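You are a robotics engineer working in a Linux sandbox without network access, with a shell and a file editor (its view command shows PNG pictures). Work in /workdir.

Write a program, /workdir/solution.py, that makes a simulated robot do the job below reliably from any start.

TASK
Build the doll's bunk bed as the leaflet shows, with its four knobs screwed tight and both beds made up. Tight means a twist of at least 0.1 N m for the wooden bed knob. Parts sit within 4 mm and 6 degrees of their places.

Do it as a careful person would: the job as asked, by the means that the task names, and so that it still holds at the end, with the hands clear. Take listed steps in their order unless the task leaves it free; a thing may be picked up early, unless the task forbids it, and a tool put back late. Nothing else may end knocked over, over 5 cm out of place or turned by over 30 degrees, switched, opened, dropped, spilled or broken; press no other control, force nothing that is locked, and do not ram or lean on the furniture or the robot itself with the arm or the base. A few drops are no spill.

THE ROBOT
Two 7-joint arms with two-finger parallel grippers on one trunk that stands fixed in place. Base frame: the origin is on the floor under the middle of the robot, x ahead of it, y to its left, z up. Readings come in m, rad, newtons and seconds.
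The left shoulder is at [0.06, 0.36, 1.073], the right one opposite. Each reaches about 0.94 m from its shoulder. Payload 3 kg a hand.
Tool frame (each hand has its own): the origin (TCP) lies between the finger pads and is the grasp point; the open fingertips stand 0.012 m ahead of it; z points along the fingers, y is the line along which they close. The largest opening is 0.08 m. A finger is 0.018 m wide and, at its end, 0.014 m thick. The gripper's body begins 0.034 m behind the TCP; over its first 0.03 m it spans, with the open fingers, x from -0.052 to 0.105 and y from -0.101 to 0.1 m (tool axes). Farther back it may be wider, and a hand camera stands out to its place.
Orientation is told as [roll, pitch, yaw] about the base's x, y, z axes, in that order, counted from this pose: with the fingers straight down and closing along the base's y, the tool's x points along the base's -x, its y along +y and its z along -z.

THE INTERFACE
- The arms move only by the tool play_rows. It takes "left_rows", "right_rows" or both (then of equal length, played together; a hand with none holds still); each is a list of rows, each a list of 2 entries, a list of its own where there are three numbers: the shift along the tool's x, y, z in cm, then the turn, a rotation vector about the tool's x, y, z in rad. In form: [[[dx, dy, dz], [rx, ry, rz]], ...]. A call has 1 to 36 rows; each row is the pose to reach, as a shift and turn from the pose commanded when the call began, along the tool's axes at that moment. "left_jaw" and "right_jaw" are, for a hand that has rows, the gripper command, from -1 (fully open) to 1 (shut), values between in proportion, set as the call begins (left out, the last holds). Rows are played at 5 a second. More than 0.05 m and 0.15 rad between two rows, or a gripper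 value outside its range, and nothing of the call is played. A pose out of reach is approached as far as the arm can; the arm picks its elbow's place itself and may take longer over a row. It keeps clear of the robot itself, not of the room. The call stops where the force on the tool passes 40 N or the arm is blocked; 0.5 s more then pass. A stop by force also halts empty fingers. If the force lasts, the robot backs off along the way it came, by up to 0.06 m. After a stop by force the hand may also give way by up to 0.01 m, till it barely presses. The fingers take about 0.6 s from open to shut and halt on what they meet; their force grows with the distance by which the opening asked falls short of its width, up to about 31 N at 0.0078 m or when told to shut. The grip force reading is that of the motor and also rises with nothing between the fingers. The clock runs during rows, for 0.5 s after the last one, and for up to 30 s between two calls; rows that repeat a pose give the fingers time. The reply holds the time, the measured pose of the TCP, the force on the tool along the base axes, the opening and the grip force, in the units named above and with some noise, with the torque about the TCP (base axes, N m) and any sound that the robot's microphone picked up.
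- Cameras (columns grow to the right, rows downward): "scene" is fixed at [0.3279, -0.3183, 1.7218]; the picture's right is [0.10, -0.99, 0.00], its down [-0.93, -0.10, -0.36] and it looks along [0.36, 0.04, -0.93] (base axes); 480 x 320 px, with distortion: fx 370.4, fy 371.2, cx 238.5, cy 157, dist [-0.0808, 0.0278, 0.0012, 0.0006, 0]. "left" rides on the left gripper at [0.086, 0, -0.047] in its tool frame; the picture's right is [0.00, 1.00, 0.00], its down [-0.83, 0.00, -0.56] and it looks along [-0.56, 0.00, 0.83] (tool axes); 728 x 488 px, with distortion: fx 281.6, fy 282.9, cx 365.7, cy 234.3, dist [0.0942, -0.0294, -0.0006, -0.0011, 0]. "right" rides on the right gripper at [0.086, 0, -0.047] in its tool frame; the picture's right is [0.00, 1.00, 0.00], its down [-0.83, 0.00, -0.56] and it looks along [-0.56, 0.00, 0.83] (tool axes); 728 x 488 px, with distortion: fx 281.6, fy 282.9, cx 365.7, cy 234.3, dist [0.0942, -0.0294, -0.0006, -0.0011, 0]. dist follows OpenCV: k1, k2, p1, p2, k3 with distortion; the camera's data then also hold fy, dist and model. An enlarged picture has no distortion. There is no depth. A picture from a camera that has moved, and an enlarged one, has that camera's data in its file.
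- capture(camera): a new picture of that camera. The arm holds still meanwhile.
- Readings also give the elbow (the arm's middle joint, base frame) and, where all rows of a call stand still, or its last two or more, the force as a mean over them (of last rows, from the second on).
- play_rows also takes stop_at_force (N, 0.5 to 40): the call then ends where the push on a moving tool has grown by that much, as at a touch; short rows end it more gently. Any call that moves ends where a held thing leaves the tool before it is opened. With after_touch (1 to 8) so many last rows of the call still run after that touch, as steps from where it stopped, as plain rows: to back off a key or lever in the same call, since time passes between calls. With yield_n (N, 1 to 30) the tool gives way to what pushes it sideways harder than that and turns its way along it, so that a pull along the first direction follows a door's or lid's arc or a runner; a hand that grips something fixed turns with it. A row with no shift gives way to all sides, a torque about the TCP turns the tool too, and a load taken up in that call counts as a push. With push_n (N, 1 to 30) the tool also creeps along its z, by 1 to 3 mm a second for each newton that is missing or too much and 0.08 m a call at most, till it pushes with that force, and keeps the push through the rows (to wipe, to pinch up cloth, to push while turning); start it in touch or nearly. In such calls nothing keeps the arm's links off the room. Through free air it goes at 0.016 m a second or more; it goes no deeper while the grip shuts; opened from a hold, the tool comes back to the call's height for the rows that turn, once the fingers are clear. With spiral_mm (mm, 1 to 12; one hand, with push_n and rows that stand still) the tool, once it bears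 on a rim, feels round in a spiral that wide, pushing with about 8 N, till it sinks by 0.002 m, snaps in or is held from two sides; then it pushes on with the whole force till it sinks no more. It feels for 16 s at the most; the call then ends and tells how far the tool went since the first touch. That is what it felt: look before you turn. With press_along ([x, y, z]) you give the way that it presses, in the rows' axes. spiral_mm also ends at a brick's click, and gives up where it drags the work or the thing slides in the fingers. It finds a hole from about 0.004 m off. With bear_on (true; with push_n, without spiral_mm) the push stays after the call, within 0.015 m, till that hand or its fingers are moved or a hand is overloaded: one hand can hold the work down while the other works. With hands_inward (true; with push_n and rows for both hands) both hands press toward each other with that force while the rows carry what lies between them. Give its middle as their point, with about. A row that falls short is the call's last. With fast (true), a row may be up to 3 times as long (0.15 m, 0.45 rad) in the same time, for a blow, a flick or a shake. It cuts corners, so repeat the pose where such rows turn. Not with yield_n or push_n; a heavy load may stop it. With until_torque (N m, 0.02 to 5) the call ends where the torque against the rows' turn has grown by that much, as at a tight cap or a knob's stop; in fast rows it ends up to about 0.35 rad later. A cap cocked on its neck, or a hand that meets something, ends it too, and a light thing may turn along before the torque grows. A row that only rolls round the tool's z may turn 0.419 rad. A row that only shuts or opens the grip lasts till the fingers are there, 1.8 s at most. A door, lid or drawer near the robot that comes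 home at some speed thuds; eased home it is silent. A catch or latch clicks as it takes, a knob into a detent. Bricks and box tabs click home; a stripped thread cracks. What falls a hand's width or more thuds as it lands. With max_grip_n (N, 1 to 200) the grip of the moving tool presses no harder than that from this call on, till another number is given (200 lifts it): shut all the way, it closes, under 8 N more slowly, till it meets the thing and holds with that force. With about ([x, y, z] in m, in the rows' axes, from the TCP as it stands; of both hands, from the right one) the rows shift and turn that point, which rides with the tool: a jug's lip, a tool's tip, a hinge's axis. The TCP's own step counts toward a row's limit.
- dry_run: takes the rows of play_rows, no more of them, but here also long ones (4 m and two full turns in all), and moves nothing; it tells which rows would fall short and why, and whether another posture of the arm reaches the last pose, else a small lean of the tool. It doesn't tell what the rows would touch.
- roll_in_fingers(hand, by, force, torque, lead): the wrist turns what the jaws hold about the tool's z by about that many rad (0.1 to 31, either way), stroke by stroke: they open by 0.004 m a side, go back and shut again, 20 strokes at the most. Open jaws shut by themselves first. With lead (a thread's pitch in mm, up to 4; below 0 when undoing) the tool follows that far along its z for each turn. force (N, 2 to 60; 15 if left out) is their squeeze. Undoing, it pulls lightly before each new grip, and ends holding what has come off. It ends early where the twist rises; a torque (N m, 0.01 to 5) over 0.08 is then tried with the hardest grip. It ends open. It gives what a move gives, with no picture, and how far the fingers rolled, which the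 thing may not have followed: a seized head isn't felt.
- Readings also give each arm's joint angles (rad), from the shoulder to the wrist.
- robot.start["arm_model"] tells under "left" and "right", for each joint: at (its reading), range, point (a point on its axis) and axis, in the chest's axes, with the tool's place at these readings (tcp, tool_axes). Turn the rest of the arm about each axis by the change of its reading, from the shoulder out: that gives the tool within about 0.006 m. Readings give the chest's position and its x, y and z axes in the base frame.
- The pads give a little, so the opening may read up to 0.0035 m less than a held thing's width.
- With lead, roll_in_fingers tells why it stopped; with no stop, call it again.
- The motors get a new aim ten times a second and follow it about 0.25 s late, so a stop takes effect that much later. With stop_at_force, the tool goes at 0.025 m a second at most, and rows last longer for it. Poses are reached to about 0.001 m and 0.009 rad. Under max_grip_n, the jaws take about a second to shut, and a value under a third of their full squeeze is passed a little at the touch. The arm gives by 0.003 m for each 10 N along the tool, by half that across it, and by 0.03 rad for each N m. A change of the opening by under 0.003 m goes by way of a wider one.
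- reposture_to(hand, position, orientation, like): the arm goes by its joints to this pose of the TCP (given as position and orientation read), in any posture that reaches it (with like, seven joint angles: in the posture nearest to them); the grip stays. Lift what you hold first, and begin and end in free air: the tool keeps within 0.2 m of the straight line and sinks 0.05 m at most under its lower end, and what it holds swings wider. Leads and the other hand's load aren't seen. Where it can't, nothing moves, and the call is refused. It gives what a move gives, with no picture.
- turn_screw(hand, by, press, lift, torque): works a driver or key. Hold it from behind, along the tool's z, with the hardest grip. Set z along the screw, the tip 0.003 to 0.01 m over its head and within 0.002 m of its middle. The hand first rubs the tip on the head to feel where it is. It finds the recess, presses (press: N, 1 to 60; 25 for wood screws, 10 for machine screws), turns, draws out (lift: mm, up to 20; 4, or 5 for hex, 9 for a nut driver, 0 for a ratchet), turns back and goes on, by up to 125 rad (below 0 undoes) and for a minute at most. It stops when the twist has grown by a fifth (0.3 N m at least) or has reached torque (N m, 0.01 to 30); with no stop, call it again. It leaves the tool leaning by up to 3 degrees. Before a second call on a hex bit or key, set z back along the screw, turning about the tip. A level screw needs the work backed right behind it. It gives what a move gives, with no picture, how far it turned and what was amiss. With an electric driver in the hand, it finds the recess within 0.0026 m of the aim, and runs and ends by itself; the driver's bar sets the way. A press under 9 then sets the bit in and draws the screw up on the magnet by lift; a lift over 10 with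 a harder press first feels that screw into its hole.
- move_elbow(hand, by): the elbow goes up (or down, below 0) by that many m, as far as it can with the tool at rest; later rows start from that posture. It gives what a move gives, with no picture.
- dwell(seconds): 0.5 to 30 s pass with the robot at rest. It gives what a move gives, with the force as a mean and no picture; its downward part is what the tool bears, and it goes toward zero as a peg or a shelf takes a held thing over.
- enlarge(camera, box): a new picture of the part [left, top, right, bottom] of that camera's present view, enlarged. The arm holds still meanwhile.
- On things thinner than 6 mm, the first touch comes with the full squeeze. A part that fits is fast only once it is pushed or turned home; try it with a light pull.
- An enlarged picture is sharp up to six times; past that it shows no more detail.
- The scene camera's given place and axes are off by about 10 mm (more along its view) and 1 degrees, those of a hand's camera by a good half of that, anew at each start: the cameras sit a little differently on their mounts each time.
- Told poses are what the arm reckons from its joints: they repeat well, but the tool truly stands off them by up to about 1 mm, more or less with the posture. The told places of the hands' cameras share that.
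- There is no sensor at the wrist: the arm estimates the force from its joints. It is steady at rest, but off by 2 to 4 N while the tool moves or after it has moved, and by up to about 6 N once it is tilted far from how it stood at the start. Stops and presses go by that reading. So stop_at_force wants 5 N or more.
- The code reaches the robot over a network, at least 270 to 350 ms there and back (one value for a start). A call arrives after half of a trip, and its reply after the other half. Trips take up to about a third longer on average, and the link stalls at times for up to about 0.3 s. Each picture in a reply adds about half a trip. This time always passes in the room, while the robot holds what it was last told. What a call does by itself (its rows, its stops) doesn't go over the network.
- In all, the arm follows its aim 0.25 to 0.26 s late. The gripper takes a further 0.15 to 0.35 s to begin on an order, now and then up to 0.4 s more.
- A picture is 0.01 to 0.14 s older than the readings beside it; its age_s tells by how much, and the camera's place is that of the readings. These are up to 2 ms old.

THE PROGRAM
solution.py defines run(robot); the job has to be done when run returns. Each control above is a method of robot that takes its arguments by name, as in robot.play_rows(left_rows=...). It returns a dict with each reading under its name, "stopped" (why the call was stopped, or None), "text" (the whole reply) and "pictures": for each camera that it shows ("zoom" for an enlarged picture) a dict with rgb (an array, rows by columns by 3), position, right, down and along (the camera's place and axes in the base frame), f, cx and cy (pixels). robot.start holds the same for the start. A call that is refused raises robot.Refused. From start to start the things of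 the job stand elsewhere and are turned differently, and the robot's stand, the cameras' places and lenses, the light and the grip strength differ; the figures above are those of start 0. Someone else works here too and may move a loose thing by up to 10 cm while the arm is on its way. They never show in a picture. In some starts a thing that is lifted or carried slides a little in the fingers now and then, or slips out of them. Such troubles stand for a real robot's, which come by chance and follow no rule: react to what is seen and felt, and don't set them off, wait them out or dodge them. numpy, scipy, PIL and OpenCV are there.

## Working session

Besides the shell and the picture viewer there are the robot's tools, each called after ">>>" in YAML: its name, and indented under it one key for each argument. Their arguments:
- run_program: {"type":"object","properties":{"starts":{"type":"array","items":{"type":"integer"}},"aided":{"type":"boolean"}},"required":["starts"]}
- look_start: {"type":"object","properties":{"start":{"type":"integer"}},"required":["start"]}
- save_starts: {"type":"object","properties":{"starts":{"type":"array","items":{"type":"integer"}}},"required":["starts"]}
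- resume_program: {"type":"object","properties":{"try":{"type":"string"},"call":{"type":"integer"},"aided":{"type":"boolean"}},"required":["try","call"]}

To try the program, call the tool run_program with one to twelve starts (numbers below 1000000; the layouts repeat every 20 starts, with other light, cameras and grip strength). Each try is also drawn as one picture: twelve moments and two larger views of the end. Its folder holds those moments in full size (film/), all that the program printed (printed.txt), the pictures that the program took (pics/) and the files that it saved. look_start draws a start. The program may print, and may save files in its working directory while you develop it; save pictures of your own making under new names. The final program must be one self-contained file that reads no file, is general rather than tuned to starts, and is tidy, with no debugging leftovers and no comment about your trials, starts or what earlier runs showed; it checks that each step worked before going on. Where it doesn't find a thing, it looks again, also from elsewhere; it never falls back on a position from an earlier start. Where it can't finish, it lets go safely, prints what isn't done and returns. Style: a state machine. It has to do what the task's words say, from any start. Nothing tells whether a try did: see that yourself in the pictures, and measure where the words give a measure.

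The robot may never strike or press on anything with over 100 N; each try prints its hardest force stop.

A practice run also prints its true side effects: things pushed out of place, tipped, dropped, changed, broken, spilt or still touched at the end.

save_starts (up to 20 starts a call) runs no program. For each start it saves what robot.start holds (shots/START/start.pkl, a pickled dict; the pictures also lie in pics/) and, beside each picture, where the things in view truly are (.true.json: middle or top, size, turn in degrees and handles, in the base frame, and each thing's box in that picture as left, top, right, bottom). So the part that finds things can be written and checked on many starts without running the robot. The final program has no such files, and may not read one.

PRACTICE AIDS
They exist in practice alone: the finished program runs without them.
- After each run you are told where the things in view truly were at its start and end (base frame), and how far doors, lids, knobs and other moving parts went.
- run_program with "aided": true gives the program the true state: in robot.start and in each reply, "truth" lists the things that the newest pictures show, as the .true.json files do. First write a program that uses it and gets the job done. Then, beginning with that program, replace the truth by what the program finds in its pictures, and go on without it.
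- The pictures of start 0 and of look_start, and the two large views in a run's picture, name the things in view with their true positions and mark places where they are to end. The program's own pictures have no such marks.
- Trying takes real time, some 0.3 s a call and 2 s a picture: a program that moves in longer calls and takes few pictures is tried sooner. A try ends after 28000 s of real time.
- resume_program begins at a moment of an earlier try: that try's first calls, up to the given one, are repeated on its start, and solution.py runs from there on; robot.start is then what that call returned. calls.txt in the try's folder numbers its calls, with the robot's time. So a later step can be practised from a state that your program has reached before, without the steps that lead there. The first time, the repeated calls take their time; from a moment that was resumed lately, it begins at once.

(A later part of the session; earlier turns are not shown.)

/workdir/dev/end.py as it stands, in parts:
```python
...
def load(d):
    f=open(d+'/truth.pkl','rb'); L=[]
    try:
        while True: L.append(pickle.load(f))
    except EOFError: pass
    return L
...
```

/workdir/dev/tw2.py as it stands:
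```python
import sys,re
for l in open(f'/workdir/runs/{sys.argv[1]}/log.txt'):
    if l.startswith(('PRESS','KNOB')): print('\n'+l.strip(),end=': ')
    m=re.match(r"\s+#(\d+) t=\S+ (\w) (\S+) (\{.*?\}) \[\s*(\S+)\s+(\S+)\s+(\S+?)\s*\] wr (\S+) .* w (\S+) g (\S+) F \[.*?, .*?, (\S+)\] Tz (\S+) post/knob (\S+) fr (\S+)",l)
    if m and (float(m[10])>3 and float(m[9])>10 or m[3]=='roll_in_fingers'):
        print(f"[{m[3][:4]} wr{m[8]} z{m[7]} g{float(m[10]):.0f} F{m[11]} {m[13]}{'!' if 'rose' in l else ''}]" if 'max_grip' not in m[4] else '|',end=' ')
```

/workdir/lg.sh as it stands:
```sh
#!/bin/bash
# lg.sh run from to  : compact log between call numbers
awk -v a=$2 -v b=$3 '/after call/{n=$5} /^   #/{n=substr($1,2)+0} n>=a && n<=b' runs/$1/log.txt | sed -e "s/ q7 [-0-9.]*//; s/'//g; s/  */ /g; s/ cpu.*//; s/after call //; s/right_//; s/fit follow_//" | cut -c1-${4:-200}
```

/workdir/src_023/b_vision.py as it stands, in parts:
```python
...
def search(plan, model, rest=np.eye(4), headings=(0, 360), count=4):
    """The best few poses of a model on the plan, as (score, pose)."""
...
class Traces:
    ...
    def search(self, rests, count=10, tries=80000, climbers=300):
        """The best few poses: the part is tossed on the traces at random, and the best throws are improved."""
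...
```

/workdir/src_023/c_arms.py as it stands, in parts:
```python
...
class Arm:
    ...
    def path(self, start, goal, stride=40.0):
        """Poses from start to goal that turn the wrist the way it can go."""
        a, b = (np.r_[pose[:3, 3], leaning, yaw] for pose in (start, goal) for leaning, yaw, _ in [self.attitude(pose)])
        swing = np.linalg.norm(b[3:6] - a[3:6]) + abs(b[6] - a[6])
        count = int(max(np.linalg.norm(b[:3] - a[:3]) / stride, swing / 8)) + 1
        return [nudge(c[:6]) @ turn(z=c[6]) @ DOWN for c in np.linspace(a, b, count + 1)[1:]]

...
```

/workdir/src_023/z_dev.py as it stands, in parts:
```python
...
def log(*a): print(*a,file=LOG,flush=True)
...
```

```bash
cd /workdir && grep -h "leant" runs/0[12]*/log.txt | sed 's/.*\[\x27//' | sort | uniq -c; grep -l leant runs/0*/log.txt | tr '\n' ' '; ./lg.sh 023_start58 290 335 190
```

```text
      2 the left wrist leant on something, up to 6 N']
      4 the right forearm leant on something, up to 18 N']
      1 the right forearm leant on something, up to 19 N']
      1 the right forearm leant on something, up to 8 N']
runs/015_start3/log.txt runs/023_start58/log.txt  #290 t=738.1 r 13 {} [ 90.3 -8.1 147.3] wr -150 w 21.6 g 8.1 F [-2.1, -1.1, 0.6] Tz 0.0 post/knob -6/29 fr -46 
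 #291 t=742.0 r 12 {jaw: 0.2} [ 90.2 -7.6 149.6] wr 30 w 31.5 g 0.0 F [0.2, -0.2, -0.7] Tz 0.05 post/knob -6/29 fr -46 
 #292 t=743.1 r 1 {} [ 90.2 -7.8 148.1] wr 30 w 31.5 g 0.0 F [-0.3, 1.2, -0.1] Tz 0.21 post/knob -6/29 fr -46 
 #293 t=744.4 r 1 {max_grip_n: 28, jaw: 1.0} [ 90.1 -8.1 147. ] wr 30 w 21.1 g 23.2 F [-0.1, 1.0, -0.7] Tz 0.15 post/knob -6/29 fr -46 
 #294 t=747.5 r 11 {} [ 90.3 -8.1 147.7] wr 110 w 20.2 g 23.2 F [-1.3, 0.4, -1.9] Tz 0.03 post/knob 5/94 fr -46 
 #295 t=749.0 r 3 {} [ 90.5 -7.9 147.8] wr 105 w 20.2 g 22.8 F [0.7, -0.1, -1.8] Tz 0.04 post/knob 0/89 fr -46 
 #296 t=750.1 r 1 {} [ 90.4 -7.1 147.3] wr 105 w 20.2 g 22.9 F [0.1, 0.4, 5.5] Tz 0.08 post/knob 0/89 fr -46 
 #297 t=753.9 r 14 {} [ 90.4 -8.7 144.8] wr -5 w 20.7 g 22.7 F [-1.2, -0.6, 1.6] Tz 0.22 post/knob -1/28 fr -46 
 #298 t=756.5 r 5 {jaw: 0.2} [ 89.8 -8.1 145.5] wr 0 w 32.6 g 0.1 F [0.0, 0.3, -2.1] Tz 0.06 post/knob -1/28 fr -46 
 #299 t=757.5 r 1 {} [ 89.7 -8.3 147.3] wr 0 w 32.6 g 0.0 F [1.7, -0.1, -3.6] Tz 0.04 post/knob -1/28 fr -46 
 #300 t=759.0 r 1 {max_grip_n: 28, jaw: 1.0} [ 90.4 -7.5 147.7] wr 0 w 20.2 g 22.6 F [2.2, -0.1, -2.8] Tz 0.05 post/knob -1/28 fr -46 
 #301 t=770.9 r roll_in_fingers {hand: right, by: 1.0, force: 28, torque: 0.13} [ 90.5 -8.2 148.1] wr -3 w 32.1 g 0.0 F [-0.2, 1.3, -1.5] Tz 0.03 post/knob -1/26 fr -46 the twist at the wris
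 #302 t=776.2 r 22 {jaw: 0.05} [ 92.8 68.1 181.3] wr 150 w 38.3 g 0.0 F [-0.2, -0.1, -1.7] Tz 0.01 post/knob -4/-69 fr -46 
 #303 t=777.5 r 2 {jaw: 0.05} [ 92.3 68. 174.9] wr 150 w 38.3 g 0.1 F [0.0, 1.0, 1.3] Tz 0.34 post/knob -4/-69 fr -46 
 bed upper frame v[304] sup 0.91 [ 2.7 32.6 115. 0. 0. -1.9] moved [ 0.4 -0.3 0.1 0. 0. -0.1]
 #305 t=779.5 r 1 {} [ 92.8 68. 171.9] wr 150 w 38.3 g 0.1 F [0.3, 1.5, 0.3] Tz 0.18 post/knob -4/-69 fr -46 
 #306 t=781.5 r 6 {stop_at_force: 8.0} [ 92.3 67.7 148.2] wr 150 w 38.3 g 0.1 F [0.9, 0.8, 1.4] Tz 0.17 post/knob -4/-69 fr -46 
 #307 t=783.7 r 5 {jaw: 0.2} [ 92.5 67.7 150.1] wr 150 w 32.1 g 0.0 F [-0.6, 1.3, -0.4] Tz 0.02 post/knob -4/-69 fr -46 
 #308 t=784.8 r 1 {} [ 92.6 67. 148. ] wr 150 w 32.1 g 0.2 F [1.3, 0.4, -1.5] Tz 0.15 post/knob -4/-69 fr -46 
 #309 t=786.9 r 1 {max_grip_n: 8, jaw: 1.0} [ 93.1 67.2 148.9] wr 150 w 21.8 g 7.1 F [0.2, -1.2, -0.3] Tz 0.12 post/knob -5/-69 fr -46 
 #310 t=790.4 r 13 {} [ 93.6 66.5 148.2] wr -150 w 21.8 g 7.2 F [-0.7, 1.6, -1.5] Tz 0.18 post/knob -6/-8 fr -47 [the left wrist leant on something, up to 6 N]
 #311 t=795.1 r 17 {jaw: 0.2} [ 93.2 67.6 150.1] wr 151 w 31.7 g 0.1 F [-1.6, -0.3, -2.2] Tz -0.01 post/knob -4/-6 fr -47 [the right forearm leant on something, up to 8 N]
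 #312 t=796.3 r 1 {} [ 92.4 67.8 148.1] wr 149 w 31.7 g 0.0 F [-0.6, 1.3, -0.3] Tz 0.07 post/knob -4/-6 fr -47 
 #313 t=798.5 r 1 {max_grip_n: 8, jaw: 1.0} [ 92.8 67.6 148.6] wr 150 w 21.3 g 6.4 F [0.4, 1.5, 2.2] Tz -0.02 post/knob -4/-6 fr -47 
 #314 t=802.7 r 13 {} [ 92.6 67.3 147.6] wr -151 w 20.9 g 7.2 F [1.2, 0.0, -2.6] Tz 0.09 post/knob -5/59 fr -47 
 #315 t=808.1 r 17 {jaw: 0.2} [ 92.7 67.7 149.1] wr 150 w 31.9 g 0.1 F [-1.7, 0.2, -1.1] Tz -0.07 post/knob -4/60 fr -47 
 #316 t=809.3 r 1 {} [ 92.3 67.7 148.3] wr 150 w 31.9 g 0.0 F [-0.6, 1.1, 0.2] Tz 0.02 post/knob -4/60 fr -47 
 #317 t=812.2 r 1 {max_grip_n: 8, jaw: 1.0} [ 92.3 67.7 147.9] wr 150 w 21.3 g 6.9 F [-0.8, 0.8, 0.0] Tz -0.04 post/knob -4/60 fr -47 
 #318 t=815.8 r 13 {} [ 92.6 67.7 148.3] wr -150 w 21.1 g 6.2 F [-0.8, 0.9, -0.6] Tz -0.05 post/knob -5/-123 fr -47 
 #319 t=820.4 r 17 {jaw: 0.2} [ 93.4 67.5 150.5] wr 150 w 32.1 g 0.2 F [-1.6, 1.3, -0.8] Tz 0.02 post/knob -5/-123 fr -47 
 #320 t=821.6 r 1 {} [ 92.4 67.5 148. ] wr 150 w 32.1 g 0.1 F [-0.9, 1.6, -0.9] Tz 0.0 post/knob -5/-123 fr -47 
 #321 t=823.7 r 1 {max_grip_n: 8, jaw: 1.0} [ 93.3 67.2 148.6] wr 150 w 21.1 g 6.6 F [2.4, -0.1, 0.3] Tz 0.19 post/knob -5/-123 fr -47 
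 #322 t=827.3 r 13 {} [ 92.4 67.7 147.7] wr -150 w 21.6 g 8.1 F [0.4, -0.1, -2.5] Tz 0.03 post/knob -5/-130 fr -47 
 #323 t=830.9 r 12 {jaw: 0.2} [ 92.6 67.7 149.5] wr 30 w 31.5 g 0.0 F [0.4, 0.3, -0.1] Tz -0.03 post/knob -5/-130 fr -47 [the left wrist leant on something, up to 6 N]
 #324 t=832.1 r 1 {} [ 92.6 67.5 148.5] wr 30 w 31.5 g 0.0 F [-0.4, 0.4, -1.5] Tz 0.05 post/knob -5/-130 fr -47 
 #325 t=833.7 r 1 {max_grip_n: 28, jaw: 1.0} [ 92.6 67.5 148. ] wr 30 w 21.1 g 24.0 F [1.0, -0.3, -1.4] Tz 0.11 post/knob -5/-130 fr -47 
 #326 t=836.9 r 11 {} [ 92.6 67. 148.2] wr 110 w 21.1 g 23.1 F [-1.0, 2.6, -2.3] Tz -0.09 post/knob 5/-50 fr -47 
 #327 t=838.3 r 3 {} [ 92.1 67.5 148.2] wr 104 w 21.1 g 22.7 F [-0.7, 1.1, 0.2] Tz 0.07 post/knob 1/-56 fr -47 
 #328 t=839.4 r 1 {} [ 92.6 67.5 148.1] wr 104 w 21.1 g 23.5 F [-3.7, 0.7, 7.4] Tz 0.09 post/knob 2/-56 fr -47 
 #329 t=843.1 r 14 {} [ 93.3 67.7 146. ] wr -5 w 21.3 g 22.4 F [-3.0, 0.7, 4.2] Tz 0.21 post/knob 1/-133 fr -47 
 #330 t=845.8 r 5 {jaw: 0.2} [ 92.6 67.4 145.7] wr 0 w 32.3 g 0.0 F [-0.5, 1.2, -2.3] Tz 0.01 post/knob 1/-133 fr -47 
 #331 t=846.9 r 1 {} [ 92.6 67.7 148.6] wr 0 w 32.3 g 0.0 F [0.5, 1.2, -2.4] Tz -0.14 post/knob 1/-133 fr -47 
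 #332 t=848.5 r 1 {max_grip_n: 28, jaw: 1.0} [ 93.2 67.7 148.9] wr 0 w 21.1 g 23.3 F [-1.2, 2.3, -1.7] Tz 0.0 post/knob 1/-133 fr -47 
 #333 t=860.3 r roll_in_fingers {hand: right, by: 1.0, force: 28, torque: 0.13} [ 93.2 67.3 149. ] wr -1 w 33.0 g 0.1 F [0.2, 0.9, -1.2] Tz 0.18 post/knob 1/-133 fr -47 the twist at the wris
 #334 t=862.1 r 1 {jaw: 0.2} [ 92.7 68.1 148.7] wr -1 w 32.1 g 0.0 F [-0.5, 0.9, -0.4] Tz 0.22 post/knob 1/-133 fr -47 
 #335 t=864.0 r 5 {} [ 93.2 67.5 188.6] wr -1 w 32.1 g 0.0 F [1.0, 2.7, -2.6] Tz 0.03 post/knob 1/-133 fr -47 
```

```bash
cd /workdir && cat > dev/tw3.py <<'EOF'
import sys,re,glob
for f in sorted(glob.glob(f'/workdir/runs/{sys.argv[1]}*/log.txt')):
    L=[l for l in open(f) if l.startswith('   #')]
    for i,l in enumerate(L):
        if 'roll_in_fingers' in l:
            seq=[]
            for j in (8,7,6,5,4,3,1,0):
                m=re.search(r'post/knob (\S+)/(\S+) fr (\S+)',L[i-j]); seq.append('%s/%s'%m.group(1,2) if m else '?')
            F=re.search(r'F \[.*?, .*?, (.*?)\]',L[i-5]).group(1); g=re.search(r' g (\S+)',L[i-5]).group(1); Tz=re.search(r'Tz (\S+)',L[i-4]).group(1)
            z=[re.search(r'\] wr',L[i-j]) and re.search(r'(\S+)\s*\] wr',L[i-j]).group(1) for j in (6,5,4)]
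            print(f[23:25],l.split()[0],l.split()[2],' '.join(seq),'Fz',F,'g',g,'Tz',Tz,'z',*z,'rose' if 'rose to the torque' in l else l[-90:].strip())
EOF
python dev/tw3.py 023
```

```text
52 #383 r -5/19 6/93 1/88 1/88 1/27 1/28 1/28 1/24 Fz 6.6 g 21.9 Tz 0.25 z 146.7 146.6 144.2 rose
52 #415 r -4/-120 6/-40 0/-46 0/-46 0/-127 0/-127 0/-127 0/-127 Fz 5.9 g 27.2 Tz 0.05 z 147.9 147.4 145.7 rose
52 #454 l -6/39 4/119 -1/113 -1/114 0/35 0/35 0/36 0/35 Fz 6.0 g 23.4 Tz 0.03 z 147.9 147.9 146.1 rose
52 #485 l -6/25 -4/94 -4/89 -4/89 -5/11 -5/11 -4/11 -4/10 Fz 10.2 g 23.7 Tz 0.06 z 147.8 147.7 145.2 rose
53 #449 r -6/16 5/95 0/89 0/89 0/19 0/19 0/19 -1/15 Fz 10.0 g 20.2 Tz -0.13 z 148.6 148.5 145.5 rose
53 #517 l -6/41 5/121 0/117 0/118 0/34 0/34 0/34 0/30 Fz 9.0 g 21.2 Tz 0.34 z 149.6 149. 145.9 rose
53 #549 l -5/-15 5/50 1/45 1/45 1/-26 1/-26 1/-26 1/-26 Fz 12.8 g 21.9 Tz 0.16 z 149.2 148.8 144.7 rose
54 #278 r -6/32 5/94 -1/88 0/88 -1/30 -1/30 -1/30 -1/27 Fz 7.9 g 21.8 Tz 0.05 z 148.7 148.6 145.4 rose
54 #310 r -5/-112 -1/-37 -6/-44 -6/-44 -5/-117 -5/-117 -5/-117 -5/-119 Fz 9.4 g 19.7 Tz -0.07 z 148.7 148.6 145.7 rose
54 #349 l -6/170 5/-110 -1/-115 -1/-115 -1/161 -1/160 -1/160 -1/158 Fz 8.5 g 22.0 Tz 0.08 z 149. 148.9 146.6 rose
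54 #380 l -6/-12 -4/49 -4/44 -4/44 -4/-26 -4/-26 -4/-26 -4/-29 Fz 8.5 g 22.2 Tz -0.15 z 150.1 150.1 147.2 rose
55 #301 r -6/31 -4/94 -6/89 -5/89 -5/23 -5/23 -5/23 -6/21 Fz 11.8 g 25.4 Tz 0.02 z 149.3 149. 146.6 rose
55 #333 r -6/-121 5/-41 0/-46 0/-46 -1/-133 0/-133 -1/-133 -1/-134 Fz 10.0 g 25.2 Tz 0.14 z 148.9 148.7 147.1 rose
55 #372 l -6/106 5/179 0/174 0/174 0/110 0/110 0/110 0/107 Fz 7.4 g 25.0 Tz -0.05 z 148.8 149. 146.1 rose
55 #403 l -6/-25 5/51 0/45 0/45 0/-29 0/-29 0/-29 0/-29 Fz 8.2 g 25.3 Tz -0.02 z 148.5 148.4 145.3 rose
56 #336 r -5/31 6/96 1/90 1/91 1/29 1/29 1/29 1/26 Fz 7.8 g 21.2 Tz 0.34 z 146.6 146.5 143.7 rose
56 #368 r -5/-81 -4/-2 -5/-4 -5/-4 -5/-91 -5/-91 -5/-91 -5/-92 Fz 8.6 g 24.6 Tz 0.06 z 146.5 146.3 145. rose
56 #407 l -6/103 5/179 2/174 2/174 1/101 1/101 1/101 2/99 Fz 9.3 g 23.7 Tz -0.07 z 146.9 146.9 144.5 rose
56 #438 l -6/29 5/95 0/89 0/89 0/23 0/23 0/23 0/21 Fz 6.5 g 22.0 Tz -0.07 z 146.7 146.5 144.2 rose
57 #370 r -6/29 5/95 1/90 1/90 1/23 1/23 1/23 1/20 Fz 7.0 g 26.9 Tz -0.15 z 149. 148.7 146.6 rose
57 #402 r -5/70 5/143 0/138 0/138 0/62 0/62 0/62 0/60 Fz 7.4 g 27.1 Tz 0.01 z 148.7 148.5 145.9 rose
57 #441 l -6/23 2/88 -3/82 -3/82 -3/24 -3/24 -3/24 -3/23 Fz 6.8 g 27.1 Tz 0.45 z 148.8 148.7 146.5 rose
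57 #472 l -6/55 5/136 0/131 0/131 -1/50 -1/50 0/51 0/51 Fz 5.5 g 26.6 Tz 0.18 z 149.7 149.6 148. rose
58 #301 r -6/29 5/94 0/89 0/89 -1/28 -1/28 -1/28 -1/26 Fz 5.5 g 22.9 Tz 0.22 z 147.8 147.3 144.8 rose
58 #333 r -5/-130 5/-50 1/-56 2/-56 1/-133 1/-133 1/-133 1/-133 Fz 7.4 g 23.5 Tz 0.21 z 148.2 148.1 146. rose
58 #372 l -6/-180 5/-100 0/-105 -1/-106 0/168 0/168 -1/167 -1/166 Fz 5.4 g 22.9 Tz 0.01 z 149.6 149. 147.3 rose
58 #403 l -6/-26 5/49 -1/43 -1/43 -1/-28 -1/-28 0/-27 -1/-31 Fz 6.6 g 23.2 Tz 0.01 z 148.2 148.1 145.9 rose
59 #392 r -6/18 4/93 -1/88 -1/88 -1/22 -1/22 -1/22 -1/19 Fz 7.5 g 25.8 Tz 0.21 z 147. 146.8 145.2 rose
59 #431 l -5/38 2/119 -1/113 -1/113 -2/33 -2/33 -2/33 -1/32 Fz 8.8 g 26.9 Tz 0.3 z 148.3 148.2 145.7 rose
59 #462 l -6/-28 1/49 0/44 0/44 -1/-35 -1/-35 0/-34 0/-36 Fz 9.7 g 24.5 Tz 0.13 z 148.7 148.6 146. rose
60 #453 r -6/28 5/95 0/89 0/89 0/26 0/26 0/26 1/24 Fz 8.9 g 24.2 Tz 0.16 z 148.4 148.3 145.1 rose
60 #485 r -6/-112 5/-36 0/-41 0/-41 -1/-123 -1/-123 0/-123 0/-125 Fz 4.0 g 26.1 Tz 0.04 z 148.6 148.4 147. rose
60 #524 l -5/173 6/-107 1/-112 1/-112 0/163 0/163 0/162 0/159 Fz 6.1 g 27.8 Tz 0.21 z 148.6 148.4 146.8 rose
60 #555 l -5/-150 -2/-84 -3/-89 -3/-89 -3/-167 -3/-167 -4/-168 -4/-169 Fz 8.2 g 24.9 Tz 0.09 z 149.2 149.1 146.6 rose
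63 #356 r -6/28 1/95 -4/90 -4/90 -5/23 -5/23 -5/23 -5/21 Fz 9.3 g 24.0 Tz 0.14 z 148.6 148.2 146. rose
63 #388 r -4/-125 5/-44 0/-50 0/-49 -1/-135 -1/-135 -1/-135 -1/-135 Fz 7.5 g 24.2 Tz 0.25 z 148.9 148.8 146.9 rose
63 #427 l -5/109 6/-179 1/175 1/175 0/104 0/104 0/104 1/101 Fz 7.5 g 24.4 Tz -0.23 z 148.3 148.4 146.2 rose
63 #458 l -6/-20 5/52 0/46 0/46 0/-26 0/-26 0/-26 1/-27 Fz 7.7 g 23.8 Tz -0.02 z 149.1 148.9 146.8 rose
```

```bash
cd /workdir && cat dev/end.py; for r in 018 019 020; do python dev/end.py $r; done 2>&1 | cut -c1-80; python dev/tw2.py 021_start47 | cut -c1-170 | head -60
```

```text
import sys,glob,pickle,numpy as np
def load(d):
    f=open(d+'/truth.pkl','rb'); L=[]
    try:
        while True: L.append(pickle.load(f))
    except EOFError: pass
    return L
if __name__=='__main__':
  for d in sorted(glob.glob(f'/workdir/runs/{sys.argv[1]}_*')):
    L=load(d); last={}
    for n,t,T in L[-40:]:
        for x in T:
            if 'centre' in x: last[(x['name'],tuple(np.round(np.array(x['centre'])/0.05).astype(int)))]=x
    T=list(last.values()); fr=[x for x in T if 'upper' in x['name']][-1]
    g=[l for l in open(d+'/log.txt') if 'max_grip_n\': 200' in l][0].split(' g ')[1].split()[0]
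    print(d[-7:],'grip',g,'frame',fr['yaw'],'posts',[x['yaw']-fr['yaw'] for x in T if 'post' in x['name']],'knobs',[x['yaw']-fr['yaw'] for x in T if 'knob' in x['name']])
Traceback (most recent call last):
  File "/workdir/dev/end.py", line 10, in <module>
    L=load(d); last={}
  File "/workdir/dev/end.py", line 3, in load
    f=open(d+'/truth.pkl','rb'); L=[]
FileNotFoundError: [Errno 2] No such file or directory: '/workdir/runs/018_start
start26 grip 35.7 frame -49.0 posts [0.0, -5.0, 0.0, -4.0] knobs [143.0, 34.0, 3
start27 grip 40.2 frame -54.0 posts [0.0, -5.0, 0.0, -4.0] knobs [-34.0, 38.0, 2
start28 grip 44.3 frame -52.0 posts [0.0, -6.0, 0.0, -3.0] knobs [-76.0, 38.0, 2
start29 grip 25.1 frame -47.0 posts [-1.0, -6.0, -3.0, -5.0] knobs [137.0, 34.0,
start30 grip 33.8 frame -48.0 posts [0.0, -4.0, 0.0, -3.0] knobs [141.0, 36.0, 3
start31 grip 20.7 frame -47.0 posts [-1.0, -5.0, -2.0, -3.0] knobs [143.0, 32.0,
start32 grip 39.8 frame -49.0 posts [-1.0, -5.0, 0.0, -4.0] knobs [145.0, 34.0, 
start33 grip 34.1 frame -49.0 posts [0.0, -5.0, 0.0, -5.0] knobs [80.0, 35.0, 31
start34 grip 20.9 frame -47.0 posts [0.0, -5.0, -2.0, -3.0] knobs [144.0, 36.0, 
Traceback (most recent call last):
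  File "/workdir/dev/end.py", line 15, in <module>
    g=[l for l in open(d+'/log.txt') if 'max_grip_n\': 200' in l][0].split(' g '
      ~~~~~~~~~~~~~~~~~~~~~~~~~~~~~~~~~~~~~~~~~~~~~~~~~~~~~~~~~~~^^^
IndexError: list index out of range
start40 grip 31.0 frame -45.0 posts [-6.0, -6.0, -6.0, -6.0] knobs [7.0, -49.0, 
start41 grip 36.9 frame -45.0 posts [0.0, 0.0, -1.0, 0.0, 0.0] knobs [0.0, 0.0, 
start42 grip 19.6 frame -45.0 posts [-6.0, -6.0, -4.0, -6.0] knobs [-101.0, -37.
start43 grip 26.1 frame -47.0 posts [-5.0, -5.0, -6.0, -5.0] knobs [17.0, -50.0,
start44 grip 42.0 frame -50.0 posts [-5.0, -3.0, 4.0, -5.0] knobs [22.0, -33.0, 
start45 grip 44.2 frame -48.0 posts [-5.0, -2.0, -1.0, -5.0] knobs [18.0, -42.0,
start46 grip 28.5 frame -47.0 posts [-5.0, -4.0, -4.0, -6.0] knobs [106.0, -40.0
start47 grip 22.1 frame -47.0 posts [-5.0, -3.0, -6.0, -4.0] knobs [24.0, -39.0,
start48 grip 27.4 frame -50.0 posts [-5.0, -4.0, 4.0, -1.0] knobs [29.0, -36.0, 
start49 grip 40.5 frame -53.0 posts [-5.0, -3.0, -6.0, -5.0] knobs [23.0, -39.0,
start50 grip 28.2 frame -46.0 posts [-4.0, -5.0, 0.0, -5.0] knobs [18.0, -36.0, 
start51 grip 26.3 frame -48.0 posts [-5.0, -3.0, -6.0, -4.0] knobs [17.0, -43.0,

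KNOB back 50: 
PRESS TEST 0: | [5 wr80 z148.2 g22 F1.5 5/35] [3 wr75 z148.3 g22 F0.1 0/29] [1 wr75 z148.3 g22 F-0.1 0/29] [8 wr15 z148.2 g22 F0.9 -5/-31] 
PRESS TEST 2: | [5 wr80 z147.8 g22 F1.2 5/-10] [3 wr75 z147.8 g22 F1.1 0/-15] [1 wr74 z147.7 g22 F4.4 0/-15] [8 wr14 z147.6 g22 F4.2 -2/-76] 
PRESS TEST 4: | [5 wr80 z148.7 g22 F2.3 5/-56] [3 wr74 z148.8 g22 F2.4 3/-61] [1 wr74 z148.6 g22 F7.5 3/-62] [8 wr14 z148.3 g22 F7.9 1/-122] 
PRESS TEST 6: | [5 wr79 z147.1 g22 F1.1 5/-103] [3 wr74 z147. g22 F0.1 0/-108] [1 wr74 z147. g22 F10.2 0/-108] [8 wr14 z146.6 g22 F8.1 -1/-169] | [13 wr-150 z147.7 g6 F0.
KNOB back 40: | [13 wr-150 z147.7 g6 F0.5 -5/155] | [13 wr-150 z148.3 g7 F0.5 -5/-144] | [13 wr-151 z148.1 g8 F2.3 -6/43] | [13 wr-150 z147.7 g7 F0.1 -6/36] | [6 wr70 z14
KNOB back 70: | [13 wr-150 z147.7 g7 F0.2 -5/76] | [13 wr-150 z148.4 g6 F0.0 -5/141] | [13 wr-151 z149. g7 F0.3 -6/27] | [13 wr-150 z148.2 g6 F1.1 -6/19] | [9 wr100 z148.
KNOB back 50: | [13 wr-150 z148.2 g7 F-0.1 -5/99] | [13 wr-150 z147.5 g7 F0.5 -5/160] | [13 wr-150 z147.6 g6 F1.2 -6/-23] | [13 wr-151 z147.5 g7 F-0.8 -6/-36] | [7 wr80 z
```

```bash
cd /workdir && cat > dev/tw4.py <<'EOF'
import sys,re,glob,numpy as np
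sys.path.insert(0,'/workdir/dev'); from end import load
c,s=np.cos(np.radians(45)),np.sin(np.radians(45))
def B(p): x,y=1000*p[0]-647,1000*p[1]+222.5; return np.array([c*x-s*y,s*x+c*y,1000*p[2]-729])
rows=[]
for f in sorted(glob.glob(f'/workdir/runs/{sys.argv[1]}*/log.txt')):
    L=[l for l in open(f) if l.startswith('   #')]
    T={n:t for n,_,t in load(f[:-8])}
    for i,l in enumerate(L):
        if 'roll_in_fingers' in l:
            post=int(re.search(r'post/knob (\S+)/',L[i-7]).group(1))
            F=[np.array(eval(re.search(r'F (\[.*?\])',L[i-j]).group(1))) for j in (9,8,7,6)]
            P=[np.array(list(map(float,re.search(r'\} \[(.*?)\] wr',L[i-j]).group(1).split()))) for j in (9,8,7,6)]
            W=[re.search(r' w (\S+)',L[i-j]).group(1) for j in (8,7)]
            n=int(L[i-9].split()[0][1:]); K=[B(x['centre']) for x in T[n] if 'knob' in x['name']]; k=min(K,key=lambda k:np.linalg.norm(k[:2]-P[0][:2]))
            rows.append((post,f[23:25],l.split()[0],l.split()[2],k.round(),'off',(np.mean(P,0)-k).round(1),'dF',(np.mean(F[1:],0)-F[0]).round(1),'F',np.mean(F[1:],0).round(1),'dz',[round(p[2]-P[0][2],1) for p in P[1:]],W))
for r in sorted(rows,key=lambda r:r[0]): print(*[str(x).replace('np.float64','') for x in r])
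EOF
python dev/tw4.py 023
```

```text
-4 52 #485 l [-82.  76. 141.] off [-0.2  0.2  6.7] dF [-0.2  0.3  1.5] F [-0.   2.4  3.2] dz [(0.4), (0.4), (0.4)] ['20.9', '20.0']
-4 54 #380 l [-85.  77. 141.] off [1.  0.6 9. ] dF [-1.2  1.6  1.8] F [-1.6  2.3  2.5] dz [(0.3), (0.5), (0.4)] ['21.3', '20.4']
-4 55 #301 r [ 84. -12. 141.] off [-0.7  1.2  8. ] dF [-2.3  0.3  0.1] F [-1.1 -0.7  0.8] dz [(0.6), (0.7), (0.8)] ['21.1', '20.2']
-4 56 #368 r [ 80.  68. 141.] off [-1.   1.   5.3] dF [-0.3 -0.2  0.3] F [-0.2 -0.6 -0.2] dz [(0.4), (0.4), (0.5)] ['21.1', '20.9']
-2 60 #555 l [-85.  65. 141.] off [-0.9 -0.1  8.1] dF [ 0.6 -1.9  3.1] F [-0.3 -0.   1.4] dz [(0.2), (0.4), (0.4)] ['21.1', '20.1']
-1 54 #310 r [ 92.  70. 141.] off [0.2 0.6 7.6] dF [-1.3 -0.4  2.3] F [-0.3 -0.8  2.4] dz [(0.2), (0.3), (0.3)] ['20.7', '20.2']
1 59 #462 l [-84.  72. 141.] off [-0.   0.9  7.6] dF [ 0.2 -0.3  3.6] F [-1.  -0.8  3.8] dz [(-0.2), (0.1), (0.1)] ['20.4', '20.2']
1 63 #356 r [ 86. -11. 141.] off [-1.9  1.7  7.2] dF [ 1.3  0.1 -0.6] F [-0.8  0.6  0.8] dz [(0.3), (0.5), (0.8)] ['21.0', '20.2']
2 57 #441 l [-87.  -1. 141.] off [0.2 0.3 7.9] dF [-0.9 -1.5  0.2] F [0.7 0.  0.2] dz [(-0.3), (0.2), (-0.2)] ['20.9', '20.0']
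2 59 #431 l [-87.  -5. 141.] off [-0.2  1.4  7.2] dF [ 0.6 -0.3  1.7] F [-0.1 -0.8  2.8] dz [(0.3), (0.4), (0.4)] ['21.1', '21.1']
4 52 #454 l [-84.  -0. 141.] off [1.  0.8 7. ] dF [ 0.2 -0.3  0.8] F [-1.8  1.6  1.2] dz [(-0.3), (-0.3), (-0.3)] ['21.1', '21.1']
4 59 #392 r [ 91.  -9. 141.] off [-0.9  0.9  6.2] dF [-0.7 -0.1 -1.4] F [-0.7 -1.   1.3] dz [(-1.2), (-1.0), (-1.0)] ['20.5', '20.2']
5 53 #449 r [ 92. -12. 141.] off [0.4 1.9 7.5] dF [-0.8  0.2  0.3] F [-0.5  1.4  0.6] dz [(0.2), (0.4), (0.4)] ['20.1', '20.1']
5 53 #517 l [-87.  -4. 141.] off [ 0.2 -0.7  8.5] dF [-0.3 -0.1  4.1] F [1.5 0.8 4.1] dz [(0.3), (0.3), (0.3)] ['21.1', '21.1']
5 53 #549 l [-84.  72. 141.] off [ 0.7 -1.5  8.2] dF [-0.1 -2.   2.5] F [ 0.9 -0.5  4.3] dz [(-0.1), (-0.1), (-0.1)] ['21.1', '20.1']
5 54 #278 r [ 90.  -5. 141.] off [-0.4  0.3  7.5] dF [ 0.2 -0.2 -0.8] F [ 1.1 -0.3 -0.5] dz [(0.3), (0.4), (0.5)] ['21.3', '20.2']
5 54 #349 l [-87.   1. 141.] off [ 0.  -0.8  7.8] dF [-0.5 -0.3  0.4] F [-0.4  0.2  0.6] dz [(0.2), (0.4), (0.5)] ['21.3', '21.3']
5 55 #333 r [ 88.  60. 141.] off [-1.6  2.4  7.7] dF [-0.7 -0.1  0.3] F [-1.7 -0.6  0.9] dz [(0.2), (0.3), (0.4)] ['20.6', '20.6']
5 55 #372 l [-94.  -5. 141.] off [0.5 0.2 7.7] dF [-0.8  0.2  0.1] F [ 0.3 -0.4 -0.1] dz [(0.4), (0.6), (0.5)] ['20.6', '20.2']
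5 55 #403 l [-89.  70. 141.] off [-0.  -0.1  7.2] dF [0.6 0.3 0.7] F [ 1.2 -0.6  1.3] dz [(0.5), (0.9), (0.9)] ['20.5', '20.2']
5 56 #407 l [-100.   -2.  141.] off [-0.2  0.5  5.9] dF [ 0.8 -0.1  1.3] F [-0.4 -0.5  2. ] dz [(0.0), (0.2), (0.1)] ['20.4', '20.2']
5 56 #438 l [-97.  75. 141.] off [ 0.  -0.2  5.6] dF [ 0.2 -1.2 -0.3] F [-0.9 -0.2  0.2] dz [(-0.7), (-0.4), (-0.3)] ['21.1', '20.2']
5 57 #370 r [ 90. -10. 141.] off [-1.1  1.2  7.8] dF [-0.5 -0.1  0.2] F [-1.5 -1.2  0.1] dz [(0.2), (0.4), (0.5)] ['20.9', '20.0']
5 57 #402 r [ 94.  68. 141.] off [-0.8  0.1  7.5] dF [-0.1  0.2 -1.1] F [-1.2 -0.8  0.4] dz [(0.1), (0.4), (0.4)] ['20.7', '20.0']
5 57 #472 l [-84.  75. 141.] off [-0.1 -0.7  9. ] dF [-1.1 -0.8  0.2] F [-0.7  0.   0.8] dz [(-1.2), (-1.0), (-1.1)] ['20.7', '20.2']
5 58 #301 r [ 90.  -8. 141.] off [0.1 0.2 6.7] dF [ 0.1 -0.8 -1.4] F [-0.2  0.4 -1.5] dz [(-1.1), (-0.4), (-0.3)] ['21.1', '20.2']
5 58 #333 r [ 93.  67. 141.] off [-0.5  0.6  7.2] dF [0.2 0.7 0.3] F [-0.2  1.1 -1.2] dz [(-0.5), (-0.3), (-0.3)] ['21.1', '21.1']
5 58 #372 l [-87.  -2. 141.] off [ 0.  -0.2  8.6] dF [ 1.4  1.2 -0.2] F [ 1.3 -0.3  0. ] dz [(-1.1), (-0.2), (-0.4)] ['20.9', '20.9']
5 58 #403 l [-84.  73. 141.] off [0.9 0.3 7.1] dF [-0.7  0.4  1.7] F [-0.2 -0.1  0.8] dz [(0.1), (0.4), (0.3)] ['20.7', '20.2']
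5 60 #453 r [ 89. -18. 141.] off [-0.8  2.5  7.3] dF [-1.8  0.1 -0.4] F [-1.7  0.8 -0.5] dz [(0.2), (0.3), (0.3)] ['21.1', '20.1']
5 60 #485 r [ 93.  57. 141.] off [-1.3  1.   7.5] dF [0.2 0.7 0.5] F [ 1.2  0.8 -1.6] dz [(0.8), (0.7), (0.6)] ['20.5', '20.1']
5 63 #388 r [ 89.  59. 141.] off [-1.   1.9  8. ] dF [0.2 0.1 0.2] F [-1.5  1.1  0.7] dz [(0.0), (-0.1), (-0.2)] ['20.9', '20.9']
5 63 #458 l [-87.  71. 141.] off [-0.6  0.2  8.1] dF [ 0.4  0.4 -1.2] F [0.3 1.3 0.5] dz [(-0.3), (-0.1), (-0.1)] ['20.7', '20.1']
6 52 #383 r [ 92.  -7. 141.] off [-0.1  0.5  5.9] dF [0.8 0.4 1.3] F [-1.4  1.1 -0.4] dz [(-0.7), (-0.7), (-0.8)] ['20.5', '20.2']
6 52 #415 r [ 96.  70. 141.] off [-0.   0.6  6.6] dF [0.5 0.1 0.8] F [-1.2  1.6  0.4] dz [(-0.7), (-0.2), (0.1)] ['20.5', '20.5']
6 56 #336 r [ 77.  -7. 141.] off [-0.6 -0.1  5.4] dF [ 1.1 -1.5  0.3] F [ 0.5 -0.2 -0.6] dz [(0.4), (0.7), (0.7)] ['21.1', '20.2']
6 60 #524 l [-89. -10. 142.] off [-0.2 -0.4  6.9] dF [ 1.4 -0.9  1.1] F [ 0.9  0.6 -0. ] dz [(-0.6), (-0.1), (-0.7)] ['21.1', '21.1']
6 63 #427 l [-92.  -5. 141.] off [ 0.  -0.2  7.4] dF [ 0.3 -1.4 -0.8] F [1.5 0.6 1.6] dz [(-0.8), (-0.7), (-0.7)] ['20.7', '20.1']
```

```bash
cd /workdir && for s in 52 53 54 59 62 63; do echo "--- $s"; grep -B3 "TROUBLE the .* is not where" runs/023_start$s/log.txt | grep "fit\|TROUBLE" | cut -c1-170; done; grep -h "follow_part .* v\[[0-9]*\] " runs/023*/log.txt | awk '{k=$3; for(i=1;i<=NF;i++) if($i=="sup") a[k]=a[k]" "$(i+1)} END{for(k in a) print k,a[k]}' | sed 's/0\././g'
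```

```text
--- 52
      fit follow_part mattress v[19] sup 0.78 [224.4 -14.7  -1.5   0.    0.    0.1] moved [-0.6  0.3  0.   0.   0.  -0.2]
TROUBLE the mattress is not where it was
      fit follow_part mattress v[492] sup 0.79 [ 225.3 -109.9   -1.5    0.     0.     0.1] moved [ 0.  -0.1  0.   0.   0.   0.2]
TROUBLE the mattress is not where it was
--- 53
      fit follow_part mattress v[19] sup 0.71 [225.  -14.4  -0.2   0.    0.    0. ] moved [-0.2 -0.2  0.   0.   0.   0. ]
TROUBLE the mattress is not where it was
      fit follow_part knob v[180] sup 0.05 [218.   46.2  -0.2   0.    0.   11.8] moved [ 0. -0.  0.  0.  0.  0.]
TROUBLE the knob is not where it was
--- 54
      fit follow_part mattress v[387] sup 0.34 [ 225.6 -111.3    0.1    0.     0.     0.4] moved [-0.5 -1.2  0.   0.   0.   0.4]
TROUBLE the mattress is not where it was
--- 59
      fit follow_part mattress v[41] sup 0.17 [241.  -17.1  -1.1   0.    0.    1.3] moved [15.2 -1.3  0.   0.   0.   1.1]
TROUBLE the mattress is not where it was
--- 62
      fit follow_part blue pillow v[90] sup 0.65 [ 351.9  -17.6   -0.9   -0.    -0.  -179.7] moved [4.  4.6 0.  0.  0.  0.6]
TROUBLE the blue pillow is not where it was
--- 63
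      fit follow_part blue pillow v[33] sup 0.03 [ 352.1  -16.2   -0.1   -0.    -0.  -179.9] moved [ 0. -0.  0.  0.  0.  0.]
TROUBLE the blue pillow is not where it was
guard  .78 .75 .77 .86 .86 .94 .89 .79 .93 .92 .84 .86 .85 .80 .79 .68 .79
purple  .97 .97 .96 .97 .97 .97 .83 .88 .97 .97 .96 .97
upper  .93 .91 .98 .95 .95 .90 .91 .90 .97 .95 .98 .94
mattress  .78 .77 .79 .78 .71 .93 .92 .99 .34 .99 .99 .97 .99 .99 .98 .99 .99 .98 .99 .98 .17 .95 .89 .99 .99 .97 .93 .89 .92 .97 .98
knob  .95 .94 .96 .95 .96 .96 .93 .05 .93 .94 .95 .94 .92 .94 .95 .95 .93 .95 .95 .95 .95 .93 .95 .95 .93 .93 .95 .95 .95 .95 .95 .93 .95 .95 .95 .95 .95 .93 .95 .94 .95 .95 .95 .93 .95 .89 .95 .95 .95 .93 .94 .95 .93 .93 .95 .95 .95 .95 .95 .95 .94 .95 .95
ladder  .92 .92 .94 .94 .96 .96 .93 .96 .94
post  .95 .96 .96 .94 .98 .95 .95 .95 .96 .95 .95 .96 .96 .97 .93 .96 .96 .97 .97 .94 .94 .95 .98 .96 .94 .94 .97 .96 .94 .97 .96 .98 .96 .91 .92 .97 .96 .95 .95 .96 .96 .94 .95 .98 .96 .98 .94 .95 .96 .95 .93 .97 .97
blue  .91 .92 .85 .86 .86 .87 .86 .86 .85 .86 .86 .65 .71 .66 .94 .91 .03 .91
```

```bash
cd /workdir && cat dev/sh.py | head -20; python dev/sh.py m1 3 023_start52:19j 023_start53:19j 023_start54:387j 023_start62:90j 023_start53:180j 023_start63:33j
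```

```text
# sh.py out cols run:n ...   raw pictures (turned upright)
import sys,pickle,cv2,numpy as np,os
ims=[]
for a in sys.argv[3:]:
    run,n=a.split(':'); j=n.endswith('j'); n=int(n.rstrip('j'))
    if j: im=cv2.imread(f'/workdir/runs/{run}/v{n:03d}.jpg')
    else: im=cv2.imdecode(pickle.load(open(f'/workdir/runs/{run}/v{n:03d}.pkl','rb'))['pic']['rgb'],1)[::-1,::-1,::-1]
    im=cv2.resize(np.ascontiguousarray(im),(728,488)); cv2.putText(im,a,(5,18),0,0.6,(0,255,255),1); ims.append(im)
c=int(sys.argv[2])
while len(ims)%c: ims.append(ims[0]*0)
cv2.imwrite(f'/workdir/pics/{sys.argv[1]}.png',np.vstack([np.hstack(ims[i:i+c]) for i in range(0,len(ims),c)]))
```

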